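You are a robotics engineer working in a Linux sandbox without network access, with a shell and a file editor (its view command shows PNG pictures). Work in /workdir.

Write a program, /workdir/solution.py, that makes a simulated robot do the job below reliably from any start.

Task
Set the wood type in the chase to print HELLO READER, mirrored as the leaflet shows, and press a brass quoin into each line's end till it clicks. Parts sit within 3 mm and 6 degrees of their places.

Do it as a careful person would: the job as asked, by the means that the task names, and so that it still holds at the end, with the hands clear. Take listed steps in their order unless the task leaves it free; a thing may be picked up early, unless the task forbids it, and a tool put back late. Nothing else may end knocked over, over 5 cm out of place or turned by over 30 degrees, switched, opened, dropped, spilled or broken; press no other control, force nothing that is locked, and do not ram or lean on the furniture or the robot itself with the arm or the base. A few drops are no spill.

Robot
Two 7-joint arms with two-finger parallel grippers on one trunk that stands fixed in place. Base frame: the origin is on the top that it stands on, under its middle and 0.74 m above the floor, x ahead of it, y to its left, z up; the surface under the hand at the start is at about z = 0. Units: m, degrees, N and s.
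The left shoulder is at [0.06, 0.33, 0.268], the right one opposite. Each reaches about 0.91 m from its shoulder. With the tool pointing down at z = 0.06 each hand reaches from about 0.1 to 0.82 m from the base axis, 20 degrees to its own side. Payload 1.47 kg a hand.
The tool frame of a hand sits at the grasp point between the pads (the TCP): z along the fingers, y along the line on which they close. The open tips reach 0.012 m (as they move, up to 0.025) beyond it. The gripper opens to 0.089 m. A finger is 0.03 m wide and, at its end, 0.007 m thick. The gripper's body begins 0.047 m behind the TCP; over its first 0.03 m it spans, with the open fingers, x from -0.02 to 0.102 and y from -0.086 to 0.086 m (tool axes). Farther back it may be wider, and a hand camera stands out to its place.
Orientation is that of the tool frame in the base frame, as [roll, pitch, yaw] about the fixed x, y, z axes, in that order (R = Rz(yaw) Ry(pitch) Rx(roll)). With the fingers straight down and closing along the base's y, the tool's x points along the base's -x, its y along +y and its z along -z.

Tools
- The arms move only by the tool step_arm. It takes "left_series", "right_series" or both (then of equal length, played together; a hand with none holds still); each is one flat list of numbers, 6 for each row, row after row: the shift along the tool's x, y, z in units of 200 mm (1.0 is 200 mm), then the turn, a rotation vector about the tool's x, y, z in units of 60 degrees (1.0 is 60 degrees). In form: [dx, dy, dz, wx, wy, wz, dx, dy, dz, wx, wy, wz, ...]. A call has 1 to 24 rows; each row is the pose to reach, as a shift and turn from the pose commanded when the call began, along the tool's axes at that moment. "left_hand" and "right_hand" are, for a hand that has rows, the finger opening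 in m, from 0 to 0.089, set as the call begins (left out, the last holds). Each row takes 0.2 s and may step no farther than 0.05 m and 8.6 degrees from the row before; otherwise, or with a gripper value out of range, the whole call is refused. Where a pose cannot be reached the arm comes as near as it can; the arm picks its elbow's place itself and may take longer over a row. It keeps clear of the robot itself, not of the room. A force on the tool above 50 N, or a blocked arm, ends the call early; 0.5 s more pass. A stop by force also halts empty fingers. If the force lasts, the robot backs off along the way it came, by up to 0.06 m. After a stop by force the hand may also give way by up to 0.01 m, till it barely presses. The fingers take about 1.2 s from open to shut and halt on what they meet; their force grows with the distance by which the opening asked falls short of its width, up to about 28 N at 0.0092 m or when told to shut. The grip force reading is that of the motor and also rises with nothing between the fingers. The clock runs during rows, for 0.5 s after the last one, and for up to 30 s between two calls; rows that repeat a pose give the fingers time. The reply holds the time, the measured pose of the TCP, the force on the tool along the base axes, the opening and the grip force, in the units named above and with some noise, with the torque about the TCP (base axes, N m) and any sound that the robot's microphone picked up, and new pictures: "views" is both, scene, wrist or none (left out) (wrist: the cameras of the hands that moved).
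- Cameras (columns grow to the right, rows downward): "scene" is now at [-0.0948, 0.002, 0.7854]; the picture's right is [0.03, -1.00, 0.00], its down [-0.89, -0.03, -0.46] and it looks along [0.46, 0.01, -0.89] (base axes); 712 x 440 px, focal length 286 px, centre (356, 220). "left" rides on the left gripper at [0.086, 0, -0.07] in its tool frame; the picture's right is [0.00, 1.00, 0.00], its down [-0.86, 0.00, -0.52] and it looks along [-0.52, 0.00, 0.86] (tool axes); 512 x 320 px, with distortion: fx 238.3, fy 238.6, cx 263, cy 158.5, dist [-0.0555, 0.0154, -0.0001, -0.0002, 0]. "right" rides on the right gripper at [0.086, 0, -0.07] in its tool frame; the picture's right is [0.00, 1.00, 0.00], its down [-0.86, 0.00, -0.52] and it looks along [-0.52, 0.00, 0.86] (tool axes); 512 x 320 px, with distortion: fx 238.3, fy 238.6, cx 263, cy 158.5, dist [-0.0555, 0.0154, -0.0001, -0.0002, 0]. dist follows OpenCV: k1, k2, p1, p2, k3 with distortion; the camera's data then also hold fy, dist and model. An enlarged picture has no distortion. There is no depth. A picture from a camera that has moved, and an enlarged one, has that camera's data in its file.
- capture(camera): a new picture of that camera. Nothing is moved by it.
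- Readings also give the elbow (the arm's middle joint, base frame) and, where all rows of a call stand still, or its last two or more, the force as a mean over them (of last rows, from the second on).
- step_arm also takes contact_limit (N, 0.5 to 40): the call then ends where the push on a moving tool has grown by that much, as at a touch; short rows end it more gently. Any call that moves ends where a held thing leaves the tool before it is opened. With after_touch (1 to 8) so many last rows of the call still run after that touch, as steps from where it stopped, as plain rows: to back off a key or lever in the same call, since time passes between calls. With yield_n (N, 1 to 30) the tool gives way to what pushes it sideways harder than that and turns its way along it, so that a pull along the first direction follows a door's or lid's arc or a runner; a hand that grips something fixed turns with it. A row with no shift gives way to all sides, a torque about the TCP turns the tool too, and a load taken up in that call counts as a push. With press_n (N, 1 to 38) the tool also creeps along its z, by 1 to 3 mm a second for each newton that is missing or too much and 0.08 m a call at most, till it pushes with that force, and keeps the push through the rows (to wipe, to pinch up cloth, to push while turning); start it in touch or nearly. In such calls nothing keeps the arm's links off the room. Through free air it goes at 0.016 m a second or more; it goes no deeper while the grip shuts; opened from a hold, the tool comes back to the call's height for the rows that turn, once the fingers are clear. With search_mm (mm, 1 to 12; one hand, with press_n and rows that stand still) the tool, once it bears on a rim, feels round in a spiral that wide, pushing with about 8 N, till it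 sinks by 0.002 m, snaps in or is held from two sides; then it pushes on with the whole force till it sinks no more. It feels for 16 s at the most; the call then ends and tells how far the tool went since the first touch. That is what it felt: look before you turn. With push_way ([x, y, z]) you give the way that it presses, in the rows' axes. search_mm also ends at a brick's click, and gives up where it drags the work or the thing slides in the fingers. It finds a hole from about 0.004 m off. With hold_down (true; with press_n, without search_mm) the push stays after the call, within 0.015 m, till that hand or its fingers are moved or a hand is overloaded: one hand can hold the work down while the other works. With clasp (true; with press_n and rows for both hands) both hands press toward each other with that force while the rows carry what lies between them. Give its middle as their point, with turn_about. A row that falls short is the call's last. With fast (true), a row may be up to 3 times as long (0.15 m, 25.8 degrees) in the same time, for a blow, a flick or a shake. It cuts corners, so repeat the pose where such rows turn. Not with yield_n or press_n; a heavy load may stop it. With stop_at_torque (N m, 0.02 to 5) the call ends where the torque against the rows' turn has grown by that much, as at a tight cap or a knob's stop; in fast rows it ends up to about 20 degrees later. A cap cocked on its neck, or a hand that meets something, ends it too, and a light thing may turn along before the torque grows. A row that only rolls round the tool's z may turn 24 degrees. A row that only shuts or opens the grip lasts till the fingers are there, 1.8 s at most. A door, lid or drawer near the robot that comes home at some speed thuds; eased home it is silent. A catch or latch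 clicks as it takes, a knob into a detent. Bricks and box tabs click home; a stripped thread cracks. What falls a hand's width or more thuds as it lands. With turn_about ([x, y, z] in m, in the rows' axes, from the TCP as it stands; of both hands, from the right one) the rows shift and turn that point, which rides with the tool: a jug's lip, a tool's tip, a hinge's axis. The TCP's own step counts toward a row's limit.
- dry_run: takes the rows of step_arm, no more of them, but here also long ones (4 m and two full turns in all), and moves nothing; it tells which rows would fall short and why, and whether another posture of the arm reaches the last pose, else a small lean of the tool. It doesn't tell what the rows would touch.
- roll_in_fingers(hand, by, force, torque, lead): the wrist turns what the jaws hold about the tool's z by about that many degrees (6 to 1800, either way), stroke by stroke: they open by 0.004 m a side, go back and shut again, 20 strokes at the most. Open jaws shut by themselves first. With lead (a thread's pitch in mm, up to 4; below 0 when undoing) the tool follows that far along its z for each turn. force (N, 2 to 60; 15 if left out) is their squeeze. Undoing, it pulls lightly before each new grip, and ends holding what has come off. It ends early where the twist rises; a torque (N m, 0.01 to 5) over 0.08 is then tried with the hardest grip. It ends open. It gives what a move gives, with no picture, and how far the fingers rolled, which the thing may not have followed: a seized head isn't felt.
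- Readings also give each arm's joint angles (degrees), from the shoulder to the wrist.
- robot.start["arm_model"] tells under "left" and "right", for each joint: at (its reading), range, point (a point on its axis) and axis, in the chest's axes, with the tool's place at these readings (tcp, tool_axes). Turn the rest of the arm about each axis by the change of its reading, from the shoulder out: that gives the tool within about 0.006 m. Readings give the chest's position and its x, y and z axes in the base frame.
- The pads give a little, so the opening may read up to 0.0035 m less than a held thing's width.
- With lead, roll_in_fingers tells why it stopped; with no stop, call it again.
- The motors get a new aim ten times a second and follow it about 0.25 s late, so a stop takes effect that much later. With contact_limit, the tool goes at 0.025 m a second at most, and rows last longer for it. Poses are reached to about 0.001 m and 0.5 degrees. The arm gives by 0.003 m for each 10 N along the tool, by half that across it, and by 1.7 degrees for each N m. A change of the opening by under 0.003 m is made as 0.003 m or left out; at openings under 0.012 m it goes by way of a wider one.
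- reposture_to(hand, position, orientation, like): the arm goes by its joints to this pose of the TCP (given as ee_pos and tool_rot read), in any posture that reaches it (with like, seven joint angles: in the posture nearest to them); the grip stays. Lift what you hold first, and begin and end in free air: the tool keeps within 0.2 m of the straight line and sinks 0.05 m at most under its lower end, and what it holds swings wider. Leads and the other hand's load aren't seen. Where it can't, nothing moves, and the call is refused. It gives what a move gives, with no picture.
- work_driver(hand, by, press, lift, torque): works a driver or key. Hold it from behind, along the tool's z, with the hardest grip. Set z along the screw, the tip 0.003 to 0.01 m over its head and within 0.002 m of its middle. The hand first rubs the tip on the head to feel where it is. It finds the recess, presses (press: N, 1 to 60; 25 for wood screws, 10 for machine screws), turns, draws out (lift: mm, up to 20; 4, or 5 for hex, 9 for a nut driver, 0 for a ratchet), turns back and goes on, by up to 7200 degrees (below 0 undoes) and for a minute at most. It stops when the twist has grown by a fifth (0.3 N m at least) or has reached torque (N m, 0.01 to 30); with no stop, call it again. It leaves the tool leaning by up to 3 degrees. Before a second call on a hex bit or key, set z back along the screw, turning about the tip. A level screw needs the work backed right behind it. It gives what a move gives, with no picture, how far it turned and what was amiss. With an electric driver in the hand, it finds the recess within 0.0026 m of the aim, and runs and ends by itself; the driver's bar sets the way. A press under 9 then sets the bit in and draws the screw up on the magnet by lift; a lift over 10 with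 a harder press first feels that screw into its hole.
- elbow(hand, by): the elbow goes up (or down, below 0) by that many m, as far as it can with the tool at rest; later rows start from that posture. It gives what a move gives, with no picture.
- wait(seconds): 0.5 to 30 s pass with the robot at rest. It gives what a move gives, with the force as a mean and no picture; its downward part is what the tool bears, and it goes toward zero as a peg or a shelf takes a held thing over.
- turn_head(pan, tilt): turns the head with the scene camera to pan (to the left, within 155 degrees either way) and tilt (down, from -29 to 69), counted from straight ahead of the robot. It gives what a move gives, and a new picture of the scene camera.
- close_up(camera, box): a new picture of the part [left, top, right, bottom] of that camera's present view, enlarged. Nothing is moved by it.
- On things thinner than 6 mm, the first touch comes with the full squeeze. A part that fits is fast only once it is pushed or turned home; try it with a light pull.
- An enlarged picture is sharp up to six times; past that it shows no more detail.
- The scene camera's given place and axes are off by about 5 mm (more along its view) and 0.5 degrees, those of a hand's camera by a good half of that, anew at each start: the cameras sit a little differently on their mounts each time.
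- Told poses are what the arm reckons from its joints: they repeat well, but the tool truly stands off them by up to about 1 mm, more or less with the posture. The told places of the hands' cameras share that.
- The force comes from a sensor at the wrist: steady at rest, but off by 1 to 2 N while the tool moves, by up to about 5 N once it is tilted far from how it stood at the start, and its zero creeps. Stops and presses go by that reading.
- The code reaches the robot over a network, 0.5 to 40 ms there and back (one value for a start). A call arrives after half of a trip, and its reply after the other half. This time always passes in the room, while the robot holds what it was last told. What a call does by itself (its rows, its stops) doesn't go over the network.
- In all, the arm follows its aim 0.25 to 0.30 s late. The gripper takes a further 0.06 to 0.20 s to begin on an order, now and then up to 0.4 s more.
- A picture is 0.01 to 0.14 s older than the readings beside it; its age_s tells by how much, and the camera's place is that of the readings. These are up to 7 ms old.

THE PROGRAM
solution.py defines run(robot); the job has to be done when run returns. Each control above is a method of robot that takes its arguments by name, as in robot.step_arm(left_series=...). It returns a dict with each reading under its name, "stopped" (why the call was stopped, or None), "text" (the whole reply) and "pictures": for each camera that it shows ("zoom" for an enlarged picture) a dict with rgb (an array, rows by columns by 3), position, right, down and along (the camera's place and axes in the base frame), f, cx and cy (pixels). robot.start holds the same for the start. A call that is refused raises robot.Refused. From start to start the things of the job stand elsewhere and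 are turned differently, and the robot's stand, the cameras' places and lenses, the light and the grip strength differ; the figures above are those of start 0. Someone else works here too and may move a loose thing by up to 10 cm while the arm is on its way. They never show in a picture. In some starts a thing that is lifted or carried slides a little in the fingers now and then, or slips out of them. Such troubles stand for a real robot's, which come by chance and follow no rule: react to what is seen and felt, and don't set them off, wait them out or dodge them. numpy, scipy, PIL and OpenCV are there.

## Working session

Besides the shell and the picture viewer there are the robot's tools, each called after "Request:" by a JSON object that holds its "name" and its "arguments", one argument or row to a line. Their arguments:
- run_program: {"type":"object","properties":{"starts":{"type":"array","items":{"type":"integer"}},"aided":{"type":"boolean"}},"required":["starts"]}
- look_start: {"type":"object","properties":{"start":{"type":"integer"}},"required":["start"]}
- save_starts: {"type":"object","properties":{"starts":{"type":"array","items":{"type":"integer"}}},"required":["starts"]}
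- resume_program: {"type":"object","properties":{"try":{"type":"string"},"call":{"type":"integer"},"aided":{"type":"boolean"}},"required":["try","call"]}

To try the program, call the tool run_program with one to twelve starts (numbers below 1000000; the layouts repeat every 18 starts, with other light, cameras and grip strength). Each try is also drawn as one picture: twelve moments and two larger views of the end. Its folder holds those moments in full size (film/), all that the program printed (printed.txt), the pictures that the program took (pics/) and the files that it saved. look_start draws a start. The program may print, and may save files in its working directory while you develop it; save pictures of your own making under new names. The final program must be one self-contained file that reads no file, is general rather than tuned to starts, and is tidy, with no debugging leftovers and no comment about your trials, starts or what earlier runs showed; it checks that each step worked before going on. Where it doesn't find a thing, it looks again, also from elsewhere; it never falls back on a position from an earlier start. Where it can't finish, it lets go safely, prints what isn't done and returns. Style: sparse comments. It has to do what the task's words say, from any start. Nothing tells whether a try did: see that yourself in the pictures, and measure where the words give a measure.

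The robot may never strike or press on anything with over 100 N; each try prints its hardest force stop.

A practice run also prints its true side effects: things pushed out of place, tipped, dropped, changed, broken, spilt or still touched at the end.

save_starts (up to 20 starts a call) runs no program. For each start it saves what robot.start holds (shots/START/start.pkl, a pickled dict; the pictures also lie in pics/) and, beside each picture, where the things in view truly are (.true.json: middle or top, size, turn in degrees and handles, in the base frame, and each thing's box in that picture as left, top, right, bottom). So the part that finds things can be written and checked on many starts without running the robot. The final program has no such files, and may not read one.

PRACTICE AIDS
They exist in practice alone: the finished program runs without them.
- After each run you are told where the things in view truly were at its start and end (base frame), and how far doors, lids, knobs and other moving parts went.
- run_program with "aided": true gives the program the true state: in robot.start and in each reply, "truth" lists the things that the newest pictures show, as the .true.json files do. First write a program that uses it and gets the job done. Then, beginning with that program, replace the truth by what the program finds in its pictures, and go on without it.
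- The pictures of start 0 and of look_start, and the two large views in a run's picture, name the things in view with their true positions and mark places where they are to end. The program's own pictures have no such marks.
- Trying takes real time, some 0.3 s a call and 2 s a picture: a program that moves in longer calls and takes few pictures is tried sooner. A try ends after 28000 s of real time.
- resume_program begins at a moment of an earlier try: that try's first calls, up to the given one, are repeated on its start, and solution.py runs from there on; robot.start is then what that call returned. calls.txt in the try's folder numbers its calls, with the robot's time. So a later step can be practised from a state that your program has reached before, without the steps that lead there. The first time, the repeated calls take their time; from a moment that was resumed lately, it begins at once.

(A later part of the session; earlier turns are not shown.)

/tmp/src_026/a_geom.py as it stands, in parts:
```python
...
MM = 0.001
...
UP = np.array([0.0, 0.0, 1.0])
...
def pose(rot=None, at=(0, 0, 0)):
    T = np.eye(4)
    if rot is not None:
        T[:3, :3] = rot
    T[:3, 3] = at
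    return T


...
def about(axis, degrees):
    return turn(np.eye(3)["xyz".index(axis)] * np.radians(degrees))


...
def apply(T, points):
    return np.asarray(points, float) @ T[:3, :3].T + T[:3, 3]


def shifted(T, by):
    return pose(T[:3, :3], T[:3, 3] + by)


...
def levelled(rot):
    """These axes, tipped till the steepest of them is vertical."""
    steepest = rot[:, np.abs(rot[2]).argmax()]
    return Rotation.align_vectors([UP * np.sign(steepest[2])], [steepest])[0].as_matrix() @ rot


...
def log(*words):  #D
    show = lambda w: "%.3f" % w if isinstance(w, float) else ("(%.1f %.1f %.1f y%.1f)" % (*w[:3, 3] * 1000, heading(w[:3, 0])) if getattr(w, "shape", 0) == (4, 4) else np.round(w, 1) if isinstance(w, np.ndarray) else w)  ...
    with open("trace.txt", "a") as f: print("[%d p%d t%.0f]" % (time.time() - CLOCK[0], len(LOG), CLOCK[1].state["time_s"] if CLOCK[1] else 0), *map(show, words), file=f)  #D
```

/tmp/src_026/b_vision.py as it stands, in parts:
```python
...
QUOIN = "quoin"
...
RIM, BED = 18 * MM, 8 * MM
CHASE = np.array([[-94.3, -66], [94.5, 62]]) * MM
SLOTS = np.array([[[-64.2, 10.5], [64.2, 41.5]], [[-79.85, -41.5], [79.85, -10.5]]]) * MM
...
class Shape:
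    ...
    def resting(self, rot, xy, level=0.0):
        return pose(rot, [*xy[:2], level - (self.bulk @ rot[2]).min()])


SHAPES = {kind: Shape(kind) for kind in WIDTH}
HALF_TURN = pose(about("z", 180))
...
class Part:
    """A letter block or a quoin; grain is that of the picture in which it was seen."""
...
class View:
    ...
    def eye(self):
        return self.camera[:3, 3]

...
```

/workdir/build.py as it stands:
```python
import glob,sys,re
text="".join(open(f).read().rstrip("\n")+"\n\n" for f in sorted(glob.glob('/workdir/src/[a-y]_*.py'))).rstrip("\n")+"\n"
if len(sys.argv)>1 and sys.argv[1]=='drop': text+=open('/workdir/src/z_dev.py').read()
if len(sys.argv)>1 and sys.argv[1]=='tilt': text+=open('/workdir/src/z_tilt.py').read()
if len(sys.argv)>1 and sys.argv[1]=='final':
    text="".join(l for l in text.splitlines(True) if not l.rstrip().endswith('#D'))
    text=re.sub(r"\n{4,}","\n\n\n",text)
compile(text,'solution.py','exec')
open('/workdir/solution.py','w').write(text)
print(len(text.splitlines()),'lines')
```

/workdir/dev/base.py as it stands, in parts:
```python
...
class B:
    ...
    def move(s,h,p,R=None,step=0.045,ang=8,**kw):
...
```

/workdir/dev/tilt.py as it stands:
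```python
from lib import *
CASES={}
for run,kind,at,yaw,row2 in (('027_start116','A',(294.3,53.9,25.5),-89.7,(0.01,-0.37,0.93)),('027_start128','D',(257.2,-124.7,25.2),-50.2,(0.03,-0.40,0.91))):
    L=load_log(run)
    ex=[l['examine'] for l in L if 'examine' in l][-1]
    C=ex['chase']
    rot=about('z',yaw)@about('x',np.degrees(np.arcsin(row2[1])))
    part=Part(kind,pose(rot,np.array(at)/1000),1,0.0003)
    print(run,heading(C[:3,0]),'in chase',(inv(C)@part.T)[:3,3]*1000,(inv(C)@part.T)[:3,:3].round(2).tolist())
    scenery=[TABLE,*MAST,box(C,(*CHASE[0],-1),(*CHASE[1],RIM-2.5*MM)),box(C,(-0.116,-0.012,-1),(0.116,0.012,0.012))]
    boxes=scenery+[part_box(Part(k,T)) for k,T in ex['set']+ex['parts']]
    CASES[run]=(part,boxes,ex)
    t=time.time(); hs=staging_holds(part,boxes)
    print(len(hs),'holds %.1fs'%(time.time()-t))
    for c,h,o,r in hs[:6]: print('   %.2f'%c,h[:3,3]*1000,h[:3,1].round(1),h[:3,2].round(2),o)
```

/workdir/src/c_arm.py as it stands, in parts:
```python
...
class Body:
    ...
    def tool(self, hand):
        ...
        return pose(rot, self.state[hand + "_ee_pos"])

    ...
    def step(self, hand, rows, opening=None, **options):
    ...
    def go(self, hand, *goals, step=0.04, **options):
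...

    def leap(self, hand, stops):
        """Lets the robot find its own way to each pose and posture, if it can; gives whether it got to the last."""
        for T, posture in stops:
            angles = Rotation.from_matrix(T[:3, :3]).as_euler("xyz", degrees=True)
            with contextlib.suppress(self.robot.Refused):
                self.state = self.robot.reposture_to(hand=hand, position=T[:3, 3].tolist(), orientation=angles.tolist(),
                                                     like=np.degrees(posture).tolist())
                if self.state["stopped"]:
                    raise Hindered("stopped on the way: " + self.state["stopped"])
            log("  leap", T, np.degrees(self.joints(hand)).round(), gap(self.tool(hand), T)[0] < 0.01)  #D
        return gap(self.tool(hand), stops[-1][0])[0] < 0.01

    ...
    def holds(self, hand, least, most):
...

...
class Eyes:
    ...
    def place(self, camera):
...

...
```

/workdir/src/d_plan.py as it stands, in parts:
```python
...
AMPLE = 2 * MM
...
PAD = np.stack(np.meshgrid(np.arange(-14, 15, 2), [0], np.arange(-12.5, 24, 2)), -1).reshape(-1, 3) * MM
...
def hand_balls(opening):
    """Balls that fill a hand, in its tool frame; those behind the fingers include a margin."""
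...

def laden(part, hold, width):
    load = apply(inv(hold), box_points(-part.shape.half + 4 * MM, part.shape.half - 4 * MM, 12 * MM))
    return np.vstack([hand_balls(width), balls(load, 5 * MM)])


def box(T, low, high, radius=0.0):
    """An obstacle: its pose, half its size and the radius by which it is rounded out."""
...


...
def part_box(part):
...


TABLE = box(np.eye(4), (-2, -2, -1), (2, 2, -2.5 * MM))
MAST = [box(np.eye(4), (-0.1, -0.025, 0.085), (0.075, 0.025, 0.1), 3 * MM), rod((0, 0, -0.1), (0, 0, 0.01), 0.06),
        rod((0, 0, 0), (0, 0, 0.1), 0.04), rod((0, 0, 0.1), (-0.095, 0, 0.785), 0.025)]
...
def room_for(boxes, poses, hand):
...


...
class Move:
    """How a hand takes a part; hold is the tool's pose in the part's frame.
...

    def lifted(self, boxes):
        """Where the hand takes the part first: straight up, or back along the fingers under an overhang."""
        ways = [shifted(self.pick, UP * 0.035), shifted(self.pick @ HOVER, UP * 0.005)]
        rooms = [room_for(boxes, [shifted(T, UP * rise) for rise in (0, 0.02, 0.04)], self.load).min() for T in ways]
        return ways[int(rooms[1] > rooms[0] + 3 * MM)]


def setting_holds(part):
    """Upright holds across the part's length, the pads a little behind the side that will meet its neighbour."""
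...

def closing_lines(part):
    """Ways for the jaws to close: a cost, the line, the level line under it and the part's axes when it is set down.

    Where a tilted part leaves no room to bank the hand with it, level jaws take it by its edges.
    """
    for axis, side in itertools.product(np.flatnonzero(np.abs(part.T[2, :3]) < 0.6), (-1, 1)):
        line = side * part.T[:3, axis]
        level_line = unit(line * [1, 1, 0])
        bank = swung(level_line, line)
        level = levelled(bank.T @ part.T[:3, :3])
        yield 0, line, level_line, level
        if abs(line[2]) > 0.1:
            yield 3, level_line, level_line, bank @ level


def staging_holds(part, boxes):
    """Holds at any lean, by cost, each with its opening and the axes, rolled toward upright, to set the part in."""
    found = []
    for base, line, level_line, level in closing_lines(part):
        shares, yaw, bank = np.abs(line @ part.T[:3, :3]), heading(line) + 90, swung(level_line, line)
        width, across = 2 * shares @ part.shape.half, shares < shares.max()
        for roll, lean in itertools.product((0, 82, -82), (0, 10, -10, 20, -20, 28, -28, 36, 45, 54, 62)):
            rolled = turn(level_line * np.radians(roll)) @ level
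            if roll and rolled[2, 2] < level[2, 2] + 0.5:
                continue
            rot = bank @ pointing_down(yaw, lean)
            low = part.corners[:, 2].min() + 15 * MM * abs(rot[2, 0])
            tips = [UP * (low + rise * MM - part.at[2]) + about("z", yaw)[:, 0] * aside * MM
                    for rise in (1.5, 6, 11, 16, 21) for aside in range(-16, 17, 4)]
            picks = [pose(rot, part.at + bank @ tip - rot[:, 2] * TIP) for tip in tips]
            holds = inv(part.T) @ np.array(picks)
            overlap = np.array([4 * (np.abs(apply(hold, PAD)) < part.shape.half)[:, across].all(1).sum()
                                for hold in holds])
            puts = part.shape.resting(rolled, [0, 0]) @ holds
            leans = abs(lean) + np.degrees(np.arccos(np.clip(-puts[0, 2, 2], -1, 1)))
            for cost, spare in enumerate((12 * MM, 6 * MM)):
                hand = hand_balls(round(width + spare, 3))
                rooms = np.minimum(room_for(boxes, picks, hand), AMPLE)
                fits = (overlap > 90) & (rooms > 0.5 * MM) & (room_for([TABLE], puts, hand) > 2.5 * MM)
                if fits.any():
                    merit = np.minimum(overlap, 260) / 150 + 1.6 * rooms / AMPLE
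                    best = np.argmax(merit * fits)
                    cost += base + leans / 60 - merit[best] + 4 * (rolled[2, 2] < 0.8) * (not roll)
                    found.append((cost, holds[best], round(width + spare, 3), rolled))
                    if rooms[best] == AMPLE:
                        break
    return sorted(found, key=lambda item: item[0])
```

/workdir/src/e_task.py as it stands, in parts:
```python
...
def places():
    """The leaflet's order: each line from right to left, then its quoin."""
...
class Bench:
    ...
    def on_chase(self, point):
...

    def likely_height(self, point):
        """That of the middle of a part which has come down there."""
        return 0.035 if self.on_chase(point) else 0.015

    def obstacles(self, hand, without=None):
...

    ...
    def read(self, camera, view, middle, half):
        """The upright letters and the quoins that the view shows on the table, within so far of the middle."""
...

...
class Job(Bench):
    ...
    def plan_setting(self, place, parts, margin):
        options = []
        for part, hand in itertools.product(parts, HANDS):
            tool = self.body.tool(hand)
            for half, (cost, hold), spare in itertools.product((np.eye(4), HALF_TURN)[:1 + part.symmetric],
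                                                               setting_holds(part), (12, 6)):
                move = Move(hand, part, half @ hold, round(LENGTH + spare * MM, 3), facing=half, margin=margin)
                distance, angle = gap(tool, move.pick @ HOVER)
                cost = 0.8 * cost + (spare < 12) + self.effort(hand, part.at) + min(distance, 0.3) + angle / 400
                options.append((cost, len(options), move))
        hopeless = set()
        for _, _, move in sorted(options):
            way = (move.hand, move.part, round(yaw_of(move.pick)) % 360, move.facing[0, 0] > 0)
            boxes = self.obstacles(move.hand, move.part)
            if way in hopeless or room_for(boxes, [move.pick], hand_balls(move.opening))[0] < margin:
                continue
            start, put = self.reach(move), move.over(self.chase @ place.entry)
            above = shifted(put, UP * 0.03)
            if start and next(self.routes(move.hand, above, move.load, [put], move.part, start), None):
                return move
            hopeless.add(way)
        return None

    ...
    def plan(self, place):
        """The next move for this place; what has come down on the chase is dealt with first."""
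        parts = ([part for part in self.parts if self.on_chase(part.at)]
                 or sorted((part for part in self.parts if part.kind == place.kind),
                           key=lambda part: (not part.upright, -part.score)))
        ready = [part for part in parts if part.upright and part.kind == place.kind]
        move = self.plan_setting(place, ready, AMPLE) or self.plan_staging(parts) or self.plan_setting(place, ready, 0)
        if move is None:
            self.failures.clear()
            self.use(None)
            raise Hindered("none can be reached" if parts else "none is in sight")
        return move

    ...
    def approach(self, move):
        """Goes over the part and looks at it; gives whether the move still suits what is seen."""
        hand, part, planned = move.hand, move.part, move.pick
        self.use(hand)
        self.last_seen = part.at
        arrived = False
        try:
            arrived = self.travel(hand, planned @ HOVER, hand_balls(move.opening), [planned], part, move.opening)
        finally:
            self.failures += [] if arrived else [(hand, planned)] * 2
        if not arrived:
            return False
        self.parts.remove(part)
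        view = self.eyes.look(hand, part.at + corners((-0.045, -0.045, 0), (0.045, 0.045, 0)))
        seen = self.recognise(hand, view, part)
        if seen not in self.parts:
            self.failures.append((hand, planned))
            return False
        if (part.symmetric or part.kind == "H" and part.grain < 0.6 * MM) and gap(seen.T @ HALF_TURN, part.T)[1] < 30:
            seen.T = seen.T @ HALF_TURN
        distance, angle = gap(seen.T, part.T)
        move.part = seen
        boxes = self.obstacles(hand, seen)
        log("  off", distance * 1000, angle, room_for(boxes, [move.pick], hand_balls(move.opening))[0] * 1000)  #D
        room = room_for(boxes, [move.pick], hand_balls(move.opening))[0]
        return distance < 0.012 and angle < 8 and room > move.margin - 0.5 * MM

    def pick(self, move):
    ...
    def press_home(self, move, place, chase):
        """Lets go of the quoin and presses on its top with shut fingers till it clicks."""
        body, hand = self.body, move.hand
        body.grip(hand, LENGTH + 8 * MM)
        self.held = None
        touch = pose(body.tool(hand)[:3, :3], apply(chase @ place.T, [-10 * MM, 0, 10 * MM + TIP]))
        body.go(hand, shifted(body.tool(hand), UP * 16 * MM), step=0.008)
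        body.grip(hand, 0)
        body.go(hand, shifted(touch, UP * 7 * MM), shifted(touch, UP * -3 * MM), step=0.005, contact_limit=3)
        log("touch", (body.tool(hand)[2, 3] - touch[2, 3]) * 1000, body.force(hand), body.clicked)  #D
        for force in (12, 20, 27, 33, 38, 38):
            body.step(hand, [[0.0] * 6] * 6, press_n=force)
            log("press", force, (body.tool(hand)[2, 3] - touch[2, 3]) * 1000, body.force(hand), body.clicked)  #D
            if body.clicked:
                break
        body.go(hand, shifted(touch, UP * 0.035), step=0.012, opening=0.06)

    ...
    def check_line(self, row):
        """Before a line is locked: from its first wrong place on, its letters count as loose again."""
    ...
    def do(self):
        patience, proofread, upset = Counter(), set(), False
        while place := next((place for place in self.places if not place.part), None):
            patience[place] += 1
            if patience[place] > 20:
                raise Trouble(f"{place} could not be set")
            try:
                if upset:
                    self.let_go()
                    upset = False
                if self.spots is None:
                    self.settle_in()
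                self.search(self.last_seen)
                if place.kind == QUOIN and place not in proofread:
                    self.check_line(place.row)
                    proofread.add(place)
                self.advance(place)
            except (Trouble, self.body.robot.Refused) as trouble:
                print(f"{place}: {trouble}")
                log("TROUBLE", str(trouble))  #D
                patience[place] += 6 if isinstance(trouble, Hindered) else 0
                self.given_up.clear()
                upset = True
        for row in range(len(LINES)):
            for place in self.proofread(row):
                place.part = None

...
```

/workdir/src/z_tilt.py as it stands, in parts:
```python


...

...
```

```bash
cd /workdir && python - <<'EOF'
p='src/d_plan.py'; s=open(p).read()
s=s.replace('''def laden(part, hold, width):''','''def gripping(opening, thickness):
    """An open hand together with its fingers' ends as they have closed, so that they pinch no neighbour."""
    closed = hand_balls(thickness)
    return np.vstack([hand_balls(opening), closed[closed[:, 2] > -5 * MM]])


def laden(part, hold, width):''')
s=s.replace('''    def lifted(self, boxes):''','''    def room(self, boxes):
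        return room_for(boxes, [self.pick], gripping(self.opening, self.thickness))[0]

    def lifted(self, boxes):''')
s=s.replace('''def closing_lines(part):''','''def pad_overlaps(part, holds):
    """For holds along one line, the lesser of the areas (square mm) in which the two pads meet the part."""
    line, half = holds[0, :3, 1], part.shape.half
    axis, pads = np.abs(line).argmax(), np.array([apply(hold, PAD) for hold in holds])
    met = [pads + (side * half[axis] - pads[..., [axis]]) / line[axis] * line for side in (-1, 1)]
    return 4 * (np.abs(met) < half + 1e-6).all(-1).sum(-1).min(0)


def closing_lines(part):''')
s=s.replace('''        width, across = 2 * shares @ part.shape.half, shares < shares.max()
''','''        width, thickness = 2 * shares @ part.shape.half, 2 * part.shape.half[shares.argmax()]
''')
s=s.replace('''            overlap = np.array([4 * (np.abs(apply(hold, PAD)) < part.shape.half)[:, across].all(1).sum()
                                for hold in holds])
            puts = part.shape.resting(rolled, [0, 0]) @ holds
''','''            overlap, puts = pad_overlaps(part, holds), part.shape.resting(rolled, [0, 0]) @ holds
''')
s=s.replace('''                hand = hand_balls(round(width + spare, 3))
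''','''                hand = gripping(round(width + spare, 3), thickness)
''')
s=s.replace("                    if rooms[best] == AMPLE:\n","                    if rooms[best] == AMPLE and overlap[best] > 200:\n")
open(p,'w').write(s)

p='src/e_task.py'; s=open(p).read()
s=s.replace('''            boxes = self.obstacles(move.hand, move.part)
            if way in hopeless or room_for(boxes, [move.pick], hand_balls(move.opening))[0] < margin:
''','''            if way in hopeless or move.room(self.obstacles(move.hand, move.part)) < margin:
''')
s=s.replace('''        boxes = self.obstacles(hand, seen)
        log("  off", distance * 1000, angle, room_for(boxes, [move.pick], hand_balls(move.opening))[0] * 1000)  #D
        room = room_for(boxes, [move.pick], hand_balls(move.opening))[0]
        return distance < 0.012 and angle < 8 and room > move.margin - 0.5 * MM
''','''        log("  off", distance * 1000, angle, move.room(self.obstacles(hand, seen)) * 1000)  #D
        return distance < 0.012 and angle < 8 and move.room(self.obstacles(hand, seen)) > move.margin - 0.5 * MM
''')
old=s[s.index('        for force in (12, 20, 27, 33, 38, 38):'):s.index('        body.go(hand, shifted(touch, UP * 0.035), step=0.012, opening=0.06)')]
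s=s.replace(old,'        body.press(hand)\n')
s=s.replace('''        patience, proofread, upset = Counter(), set(), False
''','''        patience, proofread, upset = Counter(), None, False
''')
s=s.replace('''                if place.kind == QUOIN and place not in proofread:
                    self.check_line(place.row)
                    proofread.add(place)
''','''                if place.kind == QUOIN and place is not proofread and not self.strays():
                    self.check_line(place.row)
                    proofread = place
''')
s=s.replace('''                self.given_up.clear()
                upset = True
''','''                self.given_up.clear()
                proofread, upset = None, True
''')
s=s.replace('''    def likely_height(self, point):''','''    def strays(self):
        return [part for part in self.parts if self.on_chase(part.at)]

    def likely_height(self, point):''')
s=s.replace('''        parts = ([part for part in self.parts if self.on_chase(part.at)]
                 or sorted((part for part in self.parts if part.kind == place.kind),
                           key=lambda part: (not part.upright, -part.score)))
''','''        parts = self.strays() or sorted((part for part in self.parts if part.kind == place.kind),
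                                        key=lambda part: (not part.upright, -part.score))
''')
open(p,'w').write(s)

p='src/c_arm.py'; s=open(p).read()
s=s.replace('''    def leap(self, hand, stops):''','''    def press(self, hand):
        """Pushes along the fingers ever harder till it clicks, easing off what pushes sideways, and lets up again."""
        pressed = np.zeros(6)
        for force in (12, 17, 22, 26, 30, 34, 38, 41, 44, 44, 44):
            shift = np.r_[GIVE * (self.force(hand) @ self.tool(hand)[:3, :3] + UP * force) / 0.2, 0, 0, 0]
            pressed += shift
            stopped = self.step(hand, [shift.tolist()] * 3)
            log("press", force, self.tool(hand)[2, 3] * 1000, self.force(hand), self.clicked)  #D
            if stopped:
                return
            if self.clicked:
                break
        self.step(hand, np.outer([-0.3, -0.7, -1, -1], pressed).tolist())

    def leap(self, hand, stops):''')
open(p,'w').write(s)
EOF
sed -n 1,12p src/c_arm.py; grep -n "press_n" src/*.py
```

```text
# ---------------------------------------------------------------- arms

class Kinematics:
    """One arm's joints; follow() foretells the postures that it takes along a path."""

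    def __init__(self, start, hand):
        model = start["arm_model"][hand]
        chest = pose(np.array(start["chest axes"]).T, start["chest position"])
        self.zero = np.radians(model["at"])
        low, high = np.array(model["range"]).T
        self.limits = np.radians([np.maximum(low + 4, [-180, -62, -70, -180, -100, -180, -180]),
src/c_arm.py:133:            if "press_n" not in options and (distance > 0.006 or angle > 4):
```

```bash
cd /workdir && python - <<'EOF'
p='src/c_arm.py'; s=open(p).read()
s=s.replace('''            if "press_n" not in options and (distance > 0.006 or angle > 4):''','''            if distance > 0.006 or angle > 4:''')
s=s.replace('''# ---------------------------------------------------------------- arms

''','''# ---------------------------------------------------------------- arms

GIVE_PER_NEWTON = 0.33 * MM


''')
s=s.replace("shift = np.r_[GIVE * (self.force(hand) @ self.tool(hand)[:3, :3] + UP * force) / 0.2, 0, 0, 0]",
"lacking = self.force(hand) @ self.tool(hand)[:3, :3] + [0, 0, force]\n            shift = np.r_[lacking * GIVE_PER_NEWTON / 0.2, 0, 0, 0]")
open(p,'w').write(s)
EOF
cd dev && python tilt.py && cat > pinch.py <<'EOF'
from lib import *
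C=pose(about('z',-90),[0.32,0.03,0]); P=list(places())
scenery=[TABLE,*MAST,box(C,(*CHASE[0],-1),(*CHASE[1],RIM-2.5*MM))]
for n in (2,4,5,8,12):
    boxes=scenery+[part_box(Part(p.kind,C@p.T)) for p in P[:n]]
    part=Part(P[n].kind,C@P[n].T)
    print(P[n],[(int(h[0,0]),round(hold[0,3]*1000),round(Move('left',part,h@hold,0.042).room(boxes)*1000,1)) for h in (np.eye(4),HALF_TURN)[:1+part.symmetric] for c,hold in setting_holds(part)][::2])
    t=time.time(); hs=staging_holds(part,boxes); print('   ',len(hs),[(round(c,1),(h[:3,3]*1000).round().tolist(),o) for c,h,o,r in hs[:2]],'%.1fs'%(time.time()-t))
EOF
python pinch.py | sed 's/np.float64//g'
(OYAW=42 timeout 550 python plan_test.py 0 1 2 3 4 5 > /tmp/m1.txt 2>&1 & OYAW=42 timeout 550 python plan_test.py 6 7 8 9 10 11 > /tmp/m2.txt 2>&1 & OYAW=42 timeout 550 python plan_test.py 12 13 14 15 16 17 > /tmp/m3.txt 2>&1 & wait); cat /tmp/m[123].txt | grep -v "leap\|mock:" | cut -c1-200
```

```text
027_start116 -89.92161007743945 in chase [ 15.47 -24.35  25.5 ] [[1.0, -0.0, -0.0], [0.0, 0.93, 0.37], [0.0, -0.37, 0.93]]
22 holds 1.3s
   2.17 [ 0.   -8.98 22.54] [-0.  -0.9 -0.4] [ 0.    0.37 -0.93] 0.042
   2.17 [ 0.   -8.98 22.54] [0.  0.9 0.4] [ 0.    0.37 -0.93] 0.042
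   2.91 [ 2.4  -8.66 21.74] [0.  0.9 0.4] [-0.59  0.3  -0.75] 0.042
   2.92 [-6.4  -8.66 21.74] [-0.  -0.9 -0.4] [ 0.59  0.3  -0.75] 0.042
   3.01 [-7.5  -8.67 21.78] [-0.  -0.9 -0.4] [ 0.47  0.33 -0.82] 0.042
   3.01 [-7.5  -8.67 21.78] [0.  0.9 0.4] [ 0.47  0.33 -0.82] 0.042
027_start128 -45.426507855463825 in chase [ -8.69 -25.44  25.2 ] [[1.0, 0.08, 0.03], [-0.08, 0.91, 0.4], [0.0, -0.4, 0.92]]
15 holds 1.3s
   2.39 [-4.   -9.58 21.96] [-0.  -0.9 -0.4] [ 0.    0.4  -0.92] 0.043
   2.39 [-4.   -9.58 21.96] [-0.   0.9  0.4] [ 0.    0.4  -0.92] 0.043
   3.11 [ 3.5  -9.25 21.2 ] [-0.  -0.9 -0.4] [-0.47  0.35 -0.81] 0.043
   3.11 [ 3.5  -9.25 21.2 ] [-0.   0.9  0.4] [-0.47  0.35 -0.81] 0.043
   3.12 [ 4.38 -9.05 20.73] [-0.  -0.9 -0.4] [-0.34  0.38 -0.86] 0.043
   3.12 [ 4.38 -9.05 20.73] [-0.   0.9  0.4] [-0.34  0.38 -0.86] 0.043
the L of HELLO [(1, -8, (2.4)), (1, -6, (0.8)), (1, -12, (3.0))]
    32 [((-2.9), [-8.0, 0.0, 24.0], (0.042)), ((-2.9), [-8.0, 0.0, 24.0], (0.042))] 0.4s
the O of HELLO [(1, -6, (2.4)), (1, -4, (0.8)), (1, -10, (3.0)), (-1, -6, (-1.0)), (-1, -4, (-1.0)), (-1, -10, (-1.0))]
    40 [((-3.2), [-8.0, 0.0, 24.0], (0.042)), ((-3.2), [-8.0, 0.0, 24.0], (0.042))] 0.5s
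the quoin of HELLO [(1, -10, (3.2)), (1, -8, (1.5)), (1, -14, (4.5)), (-1, -10, (-1.0)), (-1, -8, (-1.0)), (-1, -14, (-1.0))]
    12 [((-2.4), [-12.0, 0.0, 26.0], (0.042)), ((-2.4), [-12.0, 0.0, 26.0], (0.042))] 0.6s
the A of READER [(1, -4, (-0.3)), (1, -2, (-0.3)), (1, -8, (-0.3))]
    42 [((-2.4), [-4.0, 0.0, 29.0], (0.042)), ((-2.4), [-4.0, 0.0, 29.0], (0.042))] 0.7s
the quoin of READER [(1, -10, (3.2)), (1, -8, (1.5)), (1, -14, (4.5)), (-1, -10, (-1.0)), (-1, -8, (-1.0)), (-1, -14, (-1.0))]
    12 [((-2.4), [-12.0, 0.0, 26.0], (0.042)), ((-2.4), [-12.0, 0.0, 26.0], (0.042))] 0.9s
0 l[90, 0, -90] r[-90, 0, 90] Hl El Ll Ll Or*-10 Or qr*0 qr*-20 ^13 qr Rr Er Ar Dr Er Rr*0 Rr ql*-20 (19s) ql | 44s calls 206 sim 420
1 l[90, 0, 270] r[270, 0, 90] Hl El Ll Ll Ol ql*-20 ^22 (15s) ql Rl El Ar Dr Er Rr ^13 qr*0 qr*-20 (17s) qr | 65s calls 188 sim 357
2 l[135, 45, -45] r[-45, 45, 135] Hl Er Lr Lrn Or qr*-20 qr Rr Er Ar Dr Er*0 Er Rl qr*-20 qr | 29s calls 182 sim 346
3 l[135, 45, -45] r[-45, 45, 135] Hl El ^13 Ll Lr Ol*0 (10s) Ol qr*-20 (7s) qr Rr Er Al (5s) Dl Eln Rl qr*-20 qr | 47s calls 191 sim 384
4 l[90, 0, 270] r[270, 0, 90] Hr Er Lr Lrn Or ql*0 (5s) ql*-20 (9s) ql Rl El Ar Dr Er Rr qr*-20 ^13 (17s) qr | 47s calls 182 sim 342
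5 l[90, 0, -90] r[-90, 0, 90] Hl El Ll Ll Or qr*0 qr*-20 (9s) qr Rr Er Ar Dr Er Rr qr*-20 (5s) ql | 44s calls 184 sim 353
6 l[90, 0, 270] r[270, 0, 90] Hr Er Lr Lr Or*0 Or qr*-20 qr Rr Er Ar Dl El Rl NOWAY qr*-20 qr | 31s calls 184 sim 350
7 l[90, 0, 270] r[270, 0, 90] Hr Er Lr Lr Or qr*-10 (21s) qr*0 (6s) ql*-20 ^13 (10s) ql Rl El Al Dl El Rr*-20 Rr qr*-20 ^13 (10s) qr | 76s calls 201 sim 370
8 l[89, -1, 269] r[269, -1, 89] Hl El Ll Ll*0 Ll Ol ql*-20 ql Rl Er Ar Dr Er*-10 Er Rr qr*-20 ^13 (7s) qr | 28s calls 190 sim 361
9 l[90, 0, -90] r[-90, 0, 90] Hl El Ll Lr Or ql*54 ql Rl El Al Dl El Rr*-20 Rr qr*-20 (5s) qr | 45s calls 190 sim 371
the H of HELLO: the fingers met something
10 l[90, 0, 270] r[270, 0, 90] Hl Hl El Ll Ll Ol*0 Ol ql*-20 (13s) ql Rl El Al Dl El Rr qr*-20 qr | 52s calls 190 sim 375
11 l[135, 45, -45] r[-45, 135, 215] Hr Er Lr Lr Or*54 ^13 ^14 (22s) Ol ql*-20 (8s) ql Rl ^13 El Al Dl El Rr qr*-20 qr | 55s calls 199 sim 407
12 l[89, -1, 269] r[269, 89, 169] Hl NOWAY Er Lr Lr Or*-10 Or ql*-20n ql Rl*0 Rl Er Al Dl Er Rr*0 Rr qr*0 (11s) qr*-20 qr | 47s calls 224 sim 455
13 l[90, 0, -90] r[-90, 0, 90] Hl El Ll Ll Ol qr*-20 (16s) qr Rr Er Ar Dl El*0 (6s) El Rl ql*-20 ql | 45s calls 186 sim 356
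14 l[90, 0, 270] r[270, 0, 90] Hr Er Lr Lr Or ql*-20 ^13 ql Rl El Al Dl Er Rr qr*-20 ^13 (22s) qr | 47s calls 178 sim 350
15 l[134, 44, -46] r[-46, 44, 134] Hl ^13 El Ll Ll*-10 Ll Ol ^13 qr*-20 (16s) qr Rr Er Ar Drn El*-10 El Rl qr*-20 qr | 54s calls 203 sim 416
the O of HELLO: the fingers met something
16 l[134, 44, -46] r[-46, 44, 134] Hl*-10 Hl El Ll Lr Or Or ql*-28 (9s) ql Rl Er Ar Dl Er Rr qr*0 (6s) qr*-20 qr*-0 (9s) qr | 67s calls 219 sim 442
17 l[90, 0, 270] r[270, 0, 90] Hl El Ll Ll Ol ql*-20 (9s) ql Rl El Al Dl Er*0 Er Rr ql*0 ql*-20 ^13 ql | 31s calls 190 sim 355
```

```bash
cd /workdir && python build.py tilt
```

```text
2087 lines
```

Request:
{"name": "run_program", "arguments": {
  "starts": [128,133,116]
}}

```text
start 128: the program ran to its end; ended at 1433 s after 969 calls; force stops 0; side effects: none; picture: runs/033_start128/film.png
truly, at the start (base frame, m): letter h block middle [0.135, -0.208, 0.012], turned -54.0 degrees; letter e block middle [0.372, -0.072, 0.012], turned 10.0 degrees; letter l block middle [0.409, -0.031, 0.012], turned -44.0 degrees; letter l block middle [0.309, -0.373, 0.012], turned 179.0 degrees; letter o block middle [0.186, 0.002, 0.012], turned 122.0 degrees; letter r block middle [0.449, -0.108, 0.012], turned 171.0 degrees; letter e block middle [0.065, 0.134, 0.012], turned -154.0 degrees; letter a block middle [0.331, -0.456, 0.012], turned 26.0 degrees; letter d block middle [0.241, 0.089, 0.012], turned 41.0 degrees; letter e block middle [0.39, -0.287, 0.012], turned 171.0 degrees; letter r block middle [0.21, -0.231, 0.012], turned -10.0 degrees; brass quoin middle [0.358, 0.007, 0.008], turned 69.0 degrees; brass quoin middle [0.221, -0.334, 0.008], turned 144.0 degrees; type leaflet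 middle [0.519, 0.047, 0.133], turned -45.0 degrees; blue ball bead middle [0.509, -0.426, 0.016], turned -45.0 degrees; letter f block middle [0.437, -0.362, 0.012], turned -50.0 degrees
truly, at the end (base frame, m): letter h block middle [0.335, -0.132, 0.02], turned -45.0 degrees; letter e block middle [0.243, -0.113, 0.02], turned -45.0 degrees; letter l block middle [0.305, -0.101, 0.02], turned -45.0 degrees; letter l block middle [0.29, -0.087, 0.02], turned -45.0 degrees; letter o block middle [0.275, -0.071, 0.02], turned 135.0 degrees; letter r block middle [0.227, -0.097, 0.02], turned -45.0 degrees; letter e block middle [0.295, -0.164, 0.02], turned -45.0 degrees; letter a block middle [0.278, -0.148, 0.02], turned -45.0 degrees; letter d block middle [0.259, -0.129, 0.02], turned -45.0 degrees; letter e block middle [0.318, -0.115, 0.02], turned -45.0 degrees; letter r block middle [0.31, -0.18, 0.02], turned -45.0 degrees; brass quoin middle [0.212, -0.082, 0.018], turned 135.0 degrees; brass quoin middle [0.26, -0.056, 0.018], turned 135.0 degrees
the H of HELLO: let fall
the E of HELLO: let fall
the L of HELLO: it slipped out
the L of HELLO: let fall
the L of HELLO: let fall
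the O of HELLO: let fall
the quoin of HELLO: it slipped out
the quoin of HELLO: let fall
the R of READER: stopped on the way: stopped in row 11 (right hand): the held thing left the tool; the commanded pose is now the measured one
the E of READER: let fall
the A of READER: let fall
the D of READER: let fall
the E of READER: let fall
the R of READER: let fall
the quoin of READER: let fall
Both lines are set and locked.

start 133: the program ran to its end; ended at 588 s after 395 calls; force stops 0; side effects: none; picture: runs/033_start133/film.png
truly, at the start (base frame, m): letter h block middle [0.422, 0.142, 0.012], turned -28.0 degrees; letter e block middle [0.352, -0.172, 0.012], turned -7.0 degrees; letter l block middle [0.177, 0.073, 0.012], turned -92.0 degrees; letter l block middle [0.486, -0.197, 0.012], turned -102.0 degrees; letter o block middle [0.325, 0.171, 0.012], turned 9.0 degrees; letter r block middle [0.4, -0.079, 0.012], turned -139.0 degrees; letter e block middle [0.336, 0.262, 0.012], turned -144.0 degrees; letter a block middle [0.42, 0.045, 0.012], turned -140.0 degrees; letter d block middle [0.316, 0.359, 0.012], turned -65.0 degrees; letter e block middle [0.397, -0.245, 0.012], turned 59.0 degrees; letter r block middle [0.152, 0.331, 0.012], turned 84.0 degrees; brass quoin middle [0.102, -0.051, 0.008], turned 52.0 degrees; brass quoin middle [0.546, -0.218, 0.008], turned 145.0 degrees; type leaflet middle [0.571, 0.11, 0.133], turned -88.0 degrees; letter p block middle [0.387, 0.245, 0.012], turned -89.0 degrees; letter b block middle [0.253, 0.185, 0.012], turned -90.0 degrees
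truly, at the end (base frame, m): letter h block middle [0.344, -0.03, 0.02], turned -90.0 degrees; letter e block middle [0.344, -0.007, 0.02], turned -90.0 degrees; letter l block middle [0.344, 0.014, 0.02], turned -90.0 degrees; letter l block middle [0.344, 0.033, 0.02], turned -90.0 degrees; letter o block middle [0.344, 0.055, 0.02], turned -90.0 degrees; letter r block middle [0.4, -0.079, 0.012], turned -139.0 degrees; letter e block middle [0.336, 0.262, 0.012], turned -144.0 degrees; letter a block middle [0.42, 0.045, 0.012], turned -140.0 degrees; letter d block middle [0.316, 0.359, 0.012], turned -65.0 degrees; letter e block middle [0.397, -0.245, 0.012], turned 59.0 degrees; letter r block middle [0.152, 0.331, 0.012], turned 84.0 degrees; brass quoin middle [0.341, 0.076, 0.023], turned 89.0 degrees; brass quoin middle [0.348, -0.13, 0.008], turned 145.0 degrees
the H of HELLO: let fall
the E of HELLO: let fall
the L of HELLO: let fall
the L of HELLO: let fall
the O of HELLO: let fall
the quoin of HELLO: let fall
the quoin of HELLO: none can be reached
the quoin of HELLO: none can be reached
the quoin of HELLO: none can be reached
Stopped: the quoin of HELLO could not be set
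Not done: the quoin of HELLO, the R of READER, the E of READER, the A of READER, the D of READER, the E of READER, the R of READER, the quoin of READER

start 116: the program ran to its end; ended at 563 s after 387 calls; force stops 0; side effects: none; picture: runs/033_start116/film.png
truly, at the start (base frame, m): letter h block middle [0.384, 0.253, 0.012], turned -94.0 degrees; letter e block middle [0.318, 0.224, 0.012], turned 162.0 degrees; letter l block middle [0.219, 0.105, 0.012], turned 152.0 degrees; letter l block middle [0.328, -0.202, 0.012], turned 101.0 degrees; letter o block middle [0.188, 0.048, 0.012], turned -150.0 degrees; letter r block middle [0.125, 0.046, 0.012], turned 22.0 degrees; letter e block middle [0.093, 0.226, 0.012], turned -55.0 degrees; letter a block middle [0.432, -0.039, 0.012], turned -106.0 degrees; letter d block middle [0.454, 0.031, 0.012], turned -126.0 degrees; letter e block middle [0.455, -0.263, 0.012], turned -177.0 degrees; letter r block middle [0.16, 0.133, 0.012], turned 115.0 degrees; brass quoin middle [0.211, -0.112, 0.008], turned -19.0 degrees; brass quoin middle [0.298, -0.122, 0.008], turned -44.0 degrees; letter p block middle [0.387, 0.295, 0.012], turned -89.0 degrees; teal pen blank middle [0.407, -0.37, 0.087], turned -90.0 degrees; pen end knob middle [0.307, -0.311, 0.016], turned -90.0 degrees
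truly, at the end (base frame, m): letter h block middle [0.344, 0.02, 0.02], turned -90.0 degrees; letter e block middle [0.344, 0.043, 0.02], turned -90.0 degrees; letter l block middle [0.344, 0.083, 0.02], turned -90.0 degrees; letter l block middle [0.344, 0.064, 0.02], turned -90.0 degrees; letter o block middle [0.344, 0.105, 0.02], turned -90.0 degrees; letter r block middle [0.125, 0.046, 0.012], turned 22.0 degrees; letter e block middle [0.093, 0.226, 0.012], turned -55.0 degrees; letter a block middle [0.432, -0.039, 0.012], turned -106.0 degrees; letter d block middle [0.454, 0.031, 0.012], turned -126.0 degrees; letter e block middle [0.455, -0.263, 0.012], turned -177.0 degrees; letter r block middle [0.16, 0.133, 0.012], turned 115.0 degrees; brass quoin middle [0.341, 0.126, 0.023], turned 88.0 degrees; brass quoin middle [0.298, -0.122, 0.008], turned -44.0 degrees
the H of HELLO: let fall
the E of HELLO: let fall
the L of HELLO: let fall
the L of HELLO: let fall
the O of HELLO: let fall
the quoin of HELLO: let fall
the quoin of HELLO: none can be reached
the quoin of HELLO: none can be reached
the quoin of HELLO: none can be reached
Stopped: the quoin of HELLO could not be set
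Not done: the quoin of HELLO, the R of READER, the E of READER, the A of READER, the D of READER, the E of READER, the R of READER, the quoin of READER
```

```bash
cd /workdir; for r in 133 116; do grep "TUMBLED\|SABOTAGE" runs/033_start$r/trace.txt | tail -2 | cut -c1-160; done; grep -h "press" runs/033_start128/trace.txt | cut -c1-100; grep "TUMBLED\|grip " runs/033_start128/trace.txt | grep -A1 TUMBLED | grep -v "^--" | cut -c1-110 | head -40
```

```text
[495 p103 t552] SABOTAGE the quoin of HELLO [-0.  -4.5  0. ]
[517 p115 t579] TUMBLED quoin (339.9 76.2 23.2 y-91.1) [ 0.2 -4.4  9. ] 0.800
[468 p107 t526] SABOTAGE the quoin of HELLO [-0.  -6.9  0. ]
[494 p119 t554] TUMBLED quoin (340.5 125.1 23.5 y-93.3) [-0.1 -4.7  8.8] 0.860
[692 p154 t793] press 12 53.900 [-1.  -2.2  8.2] False
[693 p154 t794] press 17 53.800 [-2.8 -2.4 15. ] False
[694 p154 t795] press 22 53.700 [-4.5 -4.  20.8] False
[695 p154 t796] press 26 52.800 [-2.5 -2.6 22.1] True
[1198 p263 t1420] press 12 53.700 [-2.4 -2.   9.8] False
[1199 p263 t1422] press 17 53.600 [-2.3 -4.7 15.9] False
[1200 p263 t1423] press 22 53.400 [-3.5 -3.3 20.6] False
[1201 p263 t1424] press 26 52.800 [-1.  -3.  22.7] True
[154 p52 t140] TUMBLED H (327.2 -124.8 26.2 y150.5) [0.1 4.9 8.7] 1.243
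[165 p53 t156] grip 26.000 24.800 [ 0.3 -0.3 -0.2] 0.787
[234 p68 t240] TUMBLED E (317.7 -113.7 25.2 y-49.8) [ 0.1 -4.4  9. ] 1.174
[244 p69 t252] grip 29.900 25.600 [0.4 0.  0.5] 0.518
[289 p83 t307] TUMBLED L (339.4 -381.6 10.3 y-171.1) [10.  -0.   0.1] 1.244
[303 p84 t328] grip 19.600 23.300 [-0.2 -0.3  0.5] 1.290
[341 p95 t373] TUMBLED L (300.5 -99.1 25.8 y-33.1) [-1.  -4.2  9. ] 1.234
[352 p96 t390] grip 29.900 26.600 [ 0.1 -0.2  1. ] 1.004
[425 p111 t474] TUMBLED L (289.7 -83.1 25.4 y-48.5) [-0.   4.2  9.1] 1.315
[440 p112 t492] grip 29.900 25.700 [ 0.2 -0.3  0.8] 0.744
[507 p126 t569] TUMBLED O (271.7 -64.6 25.3 y135.4) [-0.2 -4.3  9. ] 1.202
[519 p127 t587] grip 29.900 25.400 [0.3 0.2 0.6] 1.238
[640 p150 t728] TUMBLED quoin (261.3 -51.9 25.0 y-44.7) [3.1 4.5 8.4] 0.725
[654 p151 t747] grip 16.100 25.600 [-1.1 -1.   0.9] 0.272
[724 p165 t831] TUMBLED R (435.1 -139.5 12.4 y158.9) [10.  -0.   0.2] 1.039
[736 p166 t851] grip 29.900 26.600 [0.4 0.2 0.2] 1.218
[788 p179 t917] TUMBLED E (289.8 -161.7 25.4 y-47.1) [ 0.2 -4.7  8.8] 1.110
[796 p180 t928] grip 36.100 28.200 [-0.3 -1.2  2.7] 0.683
[859 p194 t1006] TUMBLED A (270.8 -140.1 24.8 y-43.9) [0.1 3.8 9.3] 1.245
[873 p195 t1024] grip 29.900 25.200 [0.4 0.2 0.3] 0.565
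[926 p209 t1086] TUMBLED D (256.5 -121.4 27.6 y-66.5) [0.  7.2 6.9] 1.250
[934 p210 t1095] grip 25.300 24.100 [0.5 0.  0.2] 0.566
[1002 p225 t1175] TUMBLED E (240.3 -109.0 25.8 y-52.3) [ 0.1 -4.1  9.1] 1.334
[1011 p226 t1187] grip 33.200 28.100 [-0.4 -0.9  0.7] 0.352
[1086 p241 t1281] TUMBLED R (223.1 -87.8 25.7 y-46.2) [0.4 4.5 8.9] 1.322
[1100 p242 t1300] grip 29.900 25.000 [ 0.5 -0.3  0.3] 0.606
[1184 p261 t1400] TUMBLED quoin (211.5 -80.1 19.6 y-44.6) [-0.6 -0.1 10. ] 0.762
[1189 p262 t1409] grip 29.900 26.700 [-1.6 -1.8  1.3] 0.284
```

```bash
cd /workdir && python - <<'EOF'
p='src/d_plan.py'; s=open(p).read()
old=s[s.index("                fits = (overlap > 90)"):s.index("                    cost += base")]
new='''                fits = (overlap > 35) & (rooms > 0.5 * MM) & (room_for([TABLE], puts, hand) > 2.5 * MM)
                if fits.any():
                    merit = np.minimum(overlap, 260) / 150 + 1.6 * rooms / AMPLE - 3 * (overlap < 90)
                    best = np.argmax(np.where(fits, merit, -np.inf))
'''
s=s.replace(old,new)
open(p,'w').write(s)
EOF
sed -n '/^def staging_holds/,$p' src/d_plan.py
cd dev && cat > tilt3.py <<'EOF'
from lib import *
C=pose(about('z',-90),[0.32,0.03,0]); P=list(places())
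scenery=[TABLE,*MAST,box(C,(*CHASE[0],-1),(*CHASE[1],RIM-2.5*MM)),box(C,(-0.116,-0.012,-1),(0.116,0.012,0.012))]
for n in (0,4,5,6,8,11,12):
    boxes=scenery+[part_box(Part(p.kind,C@p.T)) for p in P[:n]]
    out=[]
    for tilt in (-45,-33,-24,-8,8,24,33,45):
        S=SHAPES[P[n].kind]; rot=about('x',tilt)
        T=S.resting(rot,P[n].T[:2,3],BED if abs(tilt)>20 else BED+5*MM)
        pts=apply(T,S.corners); y0,y1=SLOTS[P[n].row,:,1]
        lean=np.tan(np.radians(abs(tilt)))*10*MM; low=pts[pts[:,2].argmin(),1]
        T[1,3]+= (y0+lean-low) if tilt>0 else (y1-lean-low)
        T[0,3]-=0.3*MM*(P[n].kind!=QUOIN)
        part=Part(P[n].kind,C@T); hs=staging_holds(part,boxes)
        if hs:
            c,h,o,r=hs[0]; out.append('%d: n%d c%.1f ov%d ax%d%s'%(tilt,len(hs),c,pad_overlaps(part,h[None])[0],np.abs(h[:3,1]).argmax(),'u' if np.abs(h[:3,1]).max()<0.999 else ''))
        else: out.append('%d: NONE'%tilt)
    print(P[n],' | '.join(out))
EOF
python tilt3.py
```

```text
def staging_holds(part, boxes):
    """Holds at any lean, by cost, each with its opening and the axes, rolled toward upright, to set the part in."""
    found = []
    for base, line, level_line, level in closing_lines(part):
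        shares, yaw, bank = np.abs(line @ part.T[:3, :3]), heading(line) + 90, swung(level_line, line)
        width, thickness = 2 * shares @ part.shape.half, 2 * part.shape.half[shares.argmax()]
        for roll, lean in itertools.product((0, 82, -82), (0, 10, -10, 20, -20, 28, -28, 36, 45, 54, 62)):
            rolled = turn(level_line * np.radians(roll)) @ level
            if roll and rolled[2, 2] < level[2, 2] + 0.5:
                continue
            rot = bank @ pointing_down(yaw, lean)
            low = part.corners[:, 2].min() + 15 * MM * abs(rot[2, 0])
            tips = [UP * (low + rise * MM - part.at[2]) + about("z", yaw)[:, 0] * aside * MM
                    for rise in (1.5, 6, 11, 16, 21) for aside in range(-16, 17, 4)]
            picks = [pose(rot, part.at + bank @ tip - rot[:, 2] * TIP) for tip in tips]
            holds = inv(part.T) @ np.array(picks)
            overlap, puts = pad_overlaps(part, holds), part.shape.resting(rolled, [0, 0]) @ holds
            leans = abs(lean) + np.degrees(np.arccos(np.clip(-puts[0, 2, 2], -1, 1)))
            for cost, spare in enumerate((12 * MM, 6 * MM)):
                hand = gripping(round(width + spare, 3), thickness)
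                rooms = np.minimum(room_for(boxes, picks, hand), AMPLE)
                fits = (overlap > 35) & (rooms > 0.5 * MM) & (room_for([TABLE], puts, hand) > 2.5 * MM)
                if fits.any():
                    merit = np.minimum(overlap, 260) / 150 + 1.6 * rooms / AMPLE - 3 * (overlap < 90)
                    best = np.argmax(np.where(fits, merit, -np.inf))
                    cost += base + leans / 60 - merit[best] + 4 * (rolled[2, 2] < 0.8) * (not roll)
                    found.append((cost, holds[best], round(width + spare, 3), rolled))
                    if rooms[best] == AMPLE and overlap[best] > 200:
                        break
    return sorted(found, key=lambda item: item[0])
the H of HELLO -45: n15 c-2.6 ov300 ax0 | -33: n62 c-2.8 ov336 ax0 | -24: n108 c-2.9 ov264 ax0 | -8: n69 c-3.3 ov280 ax1 | 8: n69 c-3.3 ov280 ax1 | 24: n108 c-2.9 ov284 ax0 | 33: n62 c-2.8 ov308 ax0 | 45: n15 c-2.6 ov300 ax0
the O of HELLO -45: NONE | -33: n38 c0.3 ov160 ax1u | -24: n86 c-2.5 ov208 ax1 | -8: n80 c-3.3 ov280 ax1 | 8: n80 c-3.3 ov280 ax1 | 24: n86 c-2.5 ov208 ax1 | 33: n38 c0.3 ov160 ax1u | 45: NONE
the quoin of HELLO -45: NONE | -33: n16 c1.8 ov96 ax1u | -24: n42 c0.8 ov96 ax1u | -8: n86 c-2.4 ov120 ax1 | 8: n86 c-2.4 ov120 ax1 | 24: n42 c0.8 ov96 ax1u | 33: n16 c1.8 ov96 ax1u | 45: NONE
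the R of READER -45: n15 c-2.6 ov300 ax0 | -33: n62 c-2.8 ov336 ax0 | -24: n95 c-2.9 ov264 ax0 | -8: n78 c-3.3 ov252 ax1 | 8: n70 c-3.3 ov308 ax1 | 24: n107 c-2.9 ov284 ax0 | 33: n61 c-2.8 ov308 ax0 | 45: n14 c-2.6 ov300 ax0
the A of READER -45: NONE | -33: NONE | -24: n12 c4.2 ov112 ax1u | -8: n108 c-2.3 ov104 ax1 | 8: n84 c-3.3 ov280 ax1 | 24: n82 c-2.5 ov208 ax1 | 33: n32 c1.7 ov192 ax1u | 45: NONE
the R of READER -45: NONE | -33: n16 c5.7 ov40 ax1u | -24: n36 c2.2 ov108 ax1u | -8: n99 c-2.5 ov144 ax1 | 8: n83 c-3.3 ov252 ax1 | 24: n84 c-2.3 ov176 ax1 | 33: n34 c1.6 ov144 ax1u | 45: NONE
the quoin of READER -45: NONE | -33: n16 c1.8 ov96 ax1u | -24: n38 c0.8 ov96 ax1u | -8: n86 c-2.4 ov120 ax1 | 8: n86 c-2.4 ov120 ax1 | 24: n42 c0.8 ov96 ax1u | 33: n16 c1.8 ov96 ax1u | 45: NONE
```

```bash
cd /workdir && python - <<'EOF'
p='src/d_plan.py'; s=open(p).read()
s=s.replace("np.abs(part.T[2, :3]) < 0.6)","np.abs(part.T[2, :3]) < 0.72)")
s=s.replace("        yield 0, line, level_line, level\n","        yield abs(line[2]), line, level_line, level\n")
s=s.replace("+ 4 * (rolled[2, 2] < 0.8) * (not roll)","+ 4 * (levelled(rolled)[2, 2] < 0.9) * (not roll)")
open(p,'w').write(s)
EOF
cd dev; python tilt3.py; cd ..; python build.py tilt
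```

```text
the H of HELLO -45: n79 c-2.6 ov300 ax0 | -33: n62 c-2.8 ov336 ax0 | -24: n108 c-2.9 ov264 ax0 | -8: n69 c-3.2 ov300 ax0 | 8: n69 c-3.2 ov312 ax0 | 24: n108 c-2.9 ov284 ax0 | 33: n62 c-2.8 ov308 ax0 | 45: n79 c-2.6 ov300 ax0
the O of HELLO -45: n44 c0.6 ov120 ax1u | -33: n38 c0.3 ov160 ax1u | -24: n86 c-2.1 ov208 ax1 | -8: n80 c-3.2 ov280 ax1 | 8: n80 c-3.2 ov280 ax1 | 24: n86 c-2.1 ov208 ax1 | 33: n38 c0.3 ov160 ax1u | 45: n44 c0.6 ov120 ax1u
the quoin of HELLO -45: n8 c4.1 ov48 ax1u | -33: n16 c1.8 ov96 ax1u | -24: n42 c0.8 ov96 ax1u | -8: n86 c-2.3 ov120 ax1 | 8: n86 c-2.3 ov120 ax1 | 24: n42 c0.8 ov96 ax1u | 33: n16 c1.8 ov96 ax1u | 45: n8 c4.1 ov48 ax1u
the R of READER -45: n67 c-2.6 ov300 ax0 | -33: n62 c-2.8 ov336 ax0 | -24: n95 c-2.9 ov264 ax0 | -8: n78 c-3.2 ov300 ax0 | 8: n70 c-3.2 ov312 ax0 | 24: n107 c-2.9 ov284 ax0 | 33: n61 c-2.8 ov308 ax0 | 45: n78 c-2.6 ov300 ax0
the A of READER -45: NONE | -33: NONE | -24: n12 c4.2 ov112 ax1u | -8: n108 c-2.2 ov104 ax1 | 8: n84 c-3.2 ov280 ax1 | 24: n82 c-2.1 ov208 ax1 | 33: n32 c1.7 ov192 ax1u | 45: n32 c1.6 ov120 ax1u
the R of READER -45: n8 c6.7 ov36 ax1u | -33: n16 c5.7 ov40 ax1u | -24: n36 c2.2 ov108 ax1u | -8: n99 c-2.4 ov144 ax1 | 8: n83 c-3.1 ov252 ax1 | 24: n84 c-1.9 ov176 ax1 | 33: n34 c1.6 ov144 ax1u | 45: n32 c1.7 ov108 ax1u
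the quoin of READER -45: n8 c4.1 ov48 ax1u | -33: n16 c1.8 ov96 ax1u | -24: n38 c0.8 ov96 ax1u | -8: n86 c-2.3 ov120 ax1 | 8: n86 c-2.3 ov120 ax1 | 24: n42 c0.8 ov96 ax1u | 33: n16 c1.8 ov96 ax1u | 45: n8 c4.1 ov48 ax1u
2087 lines
```

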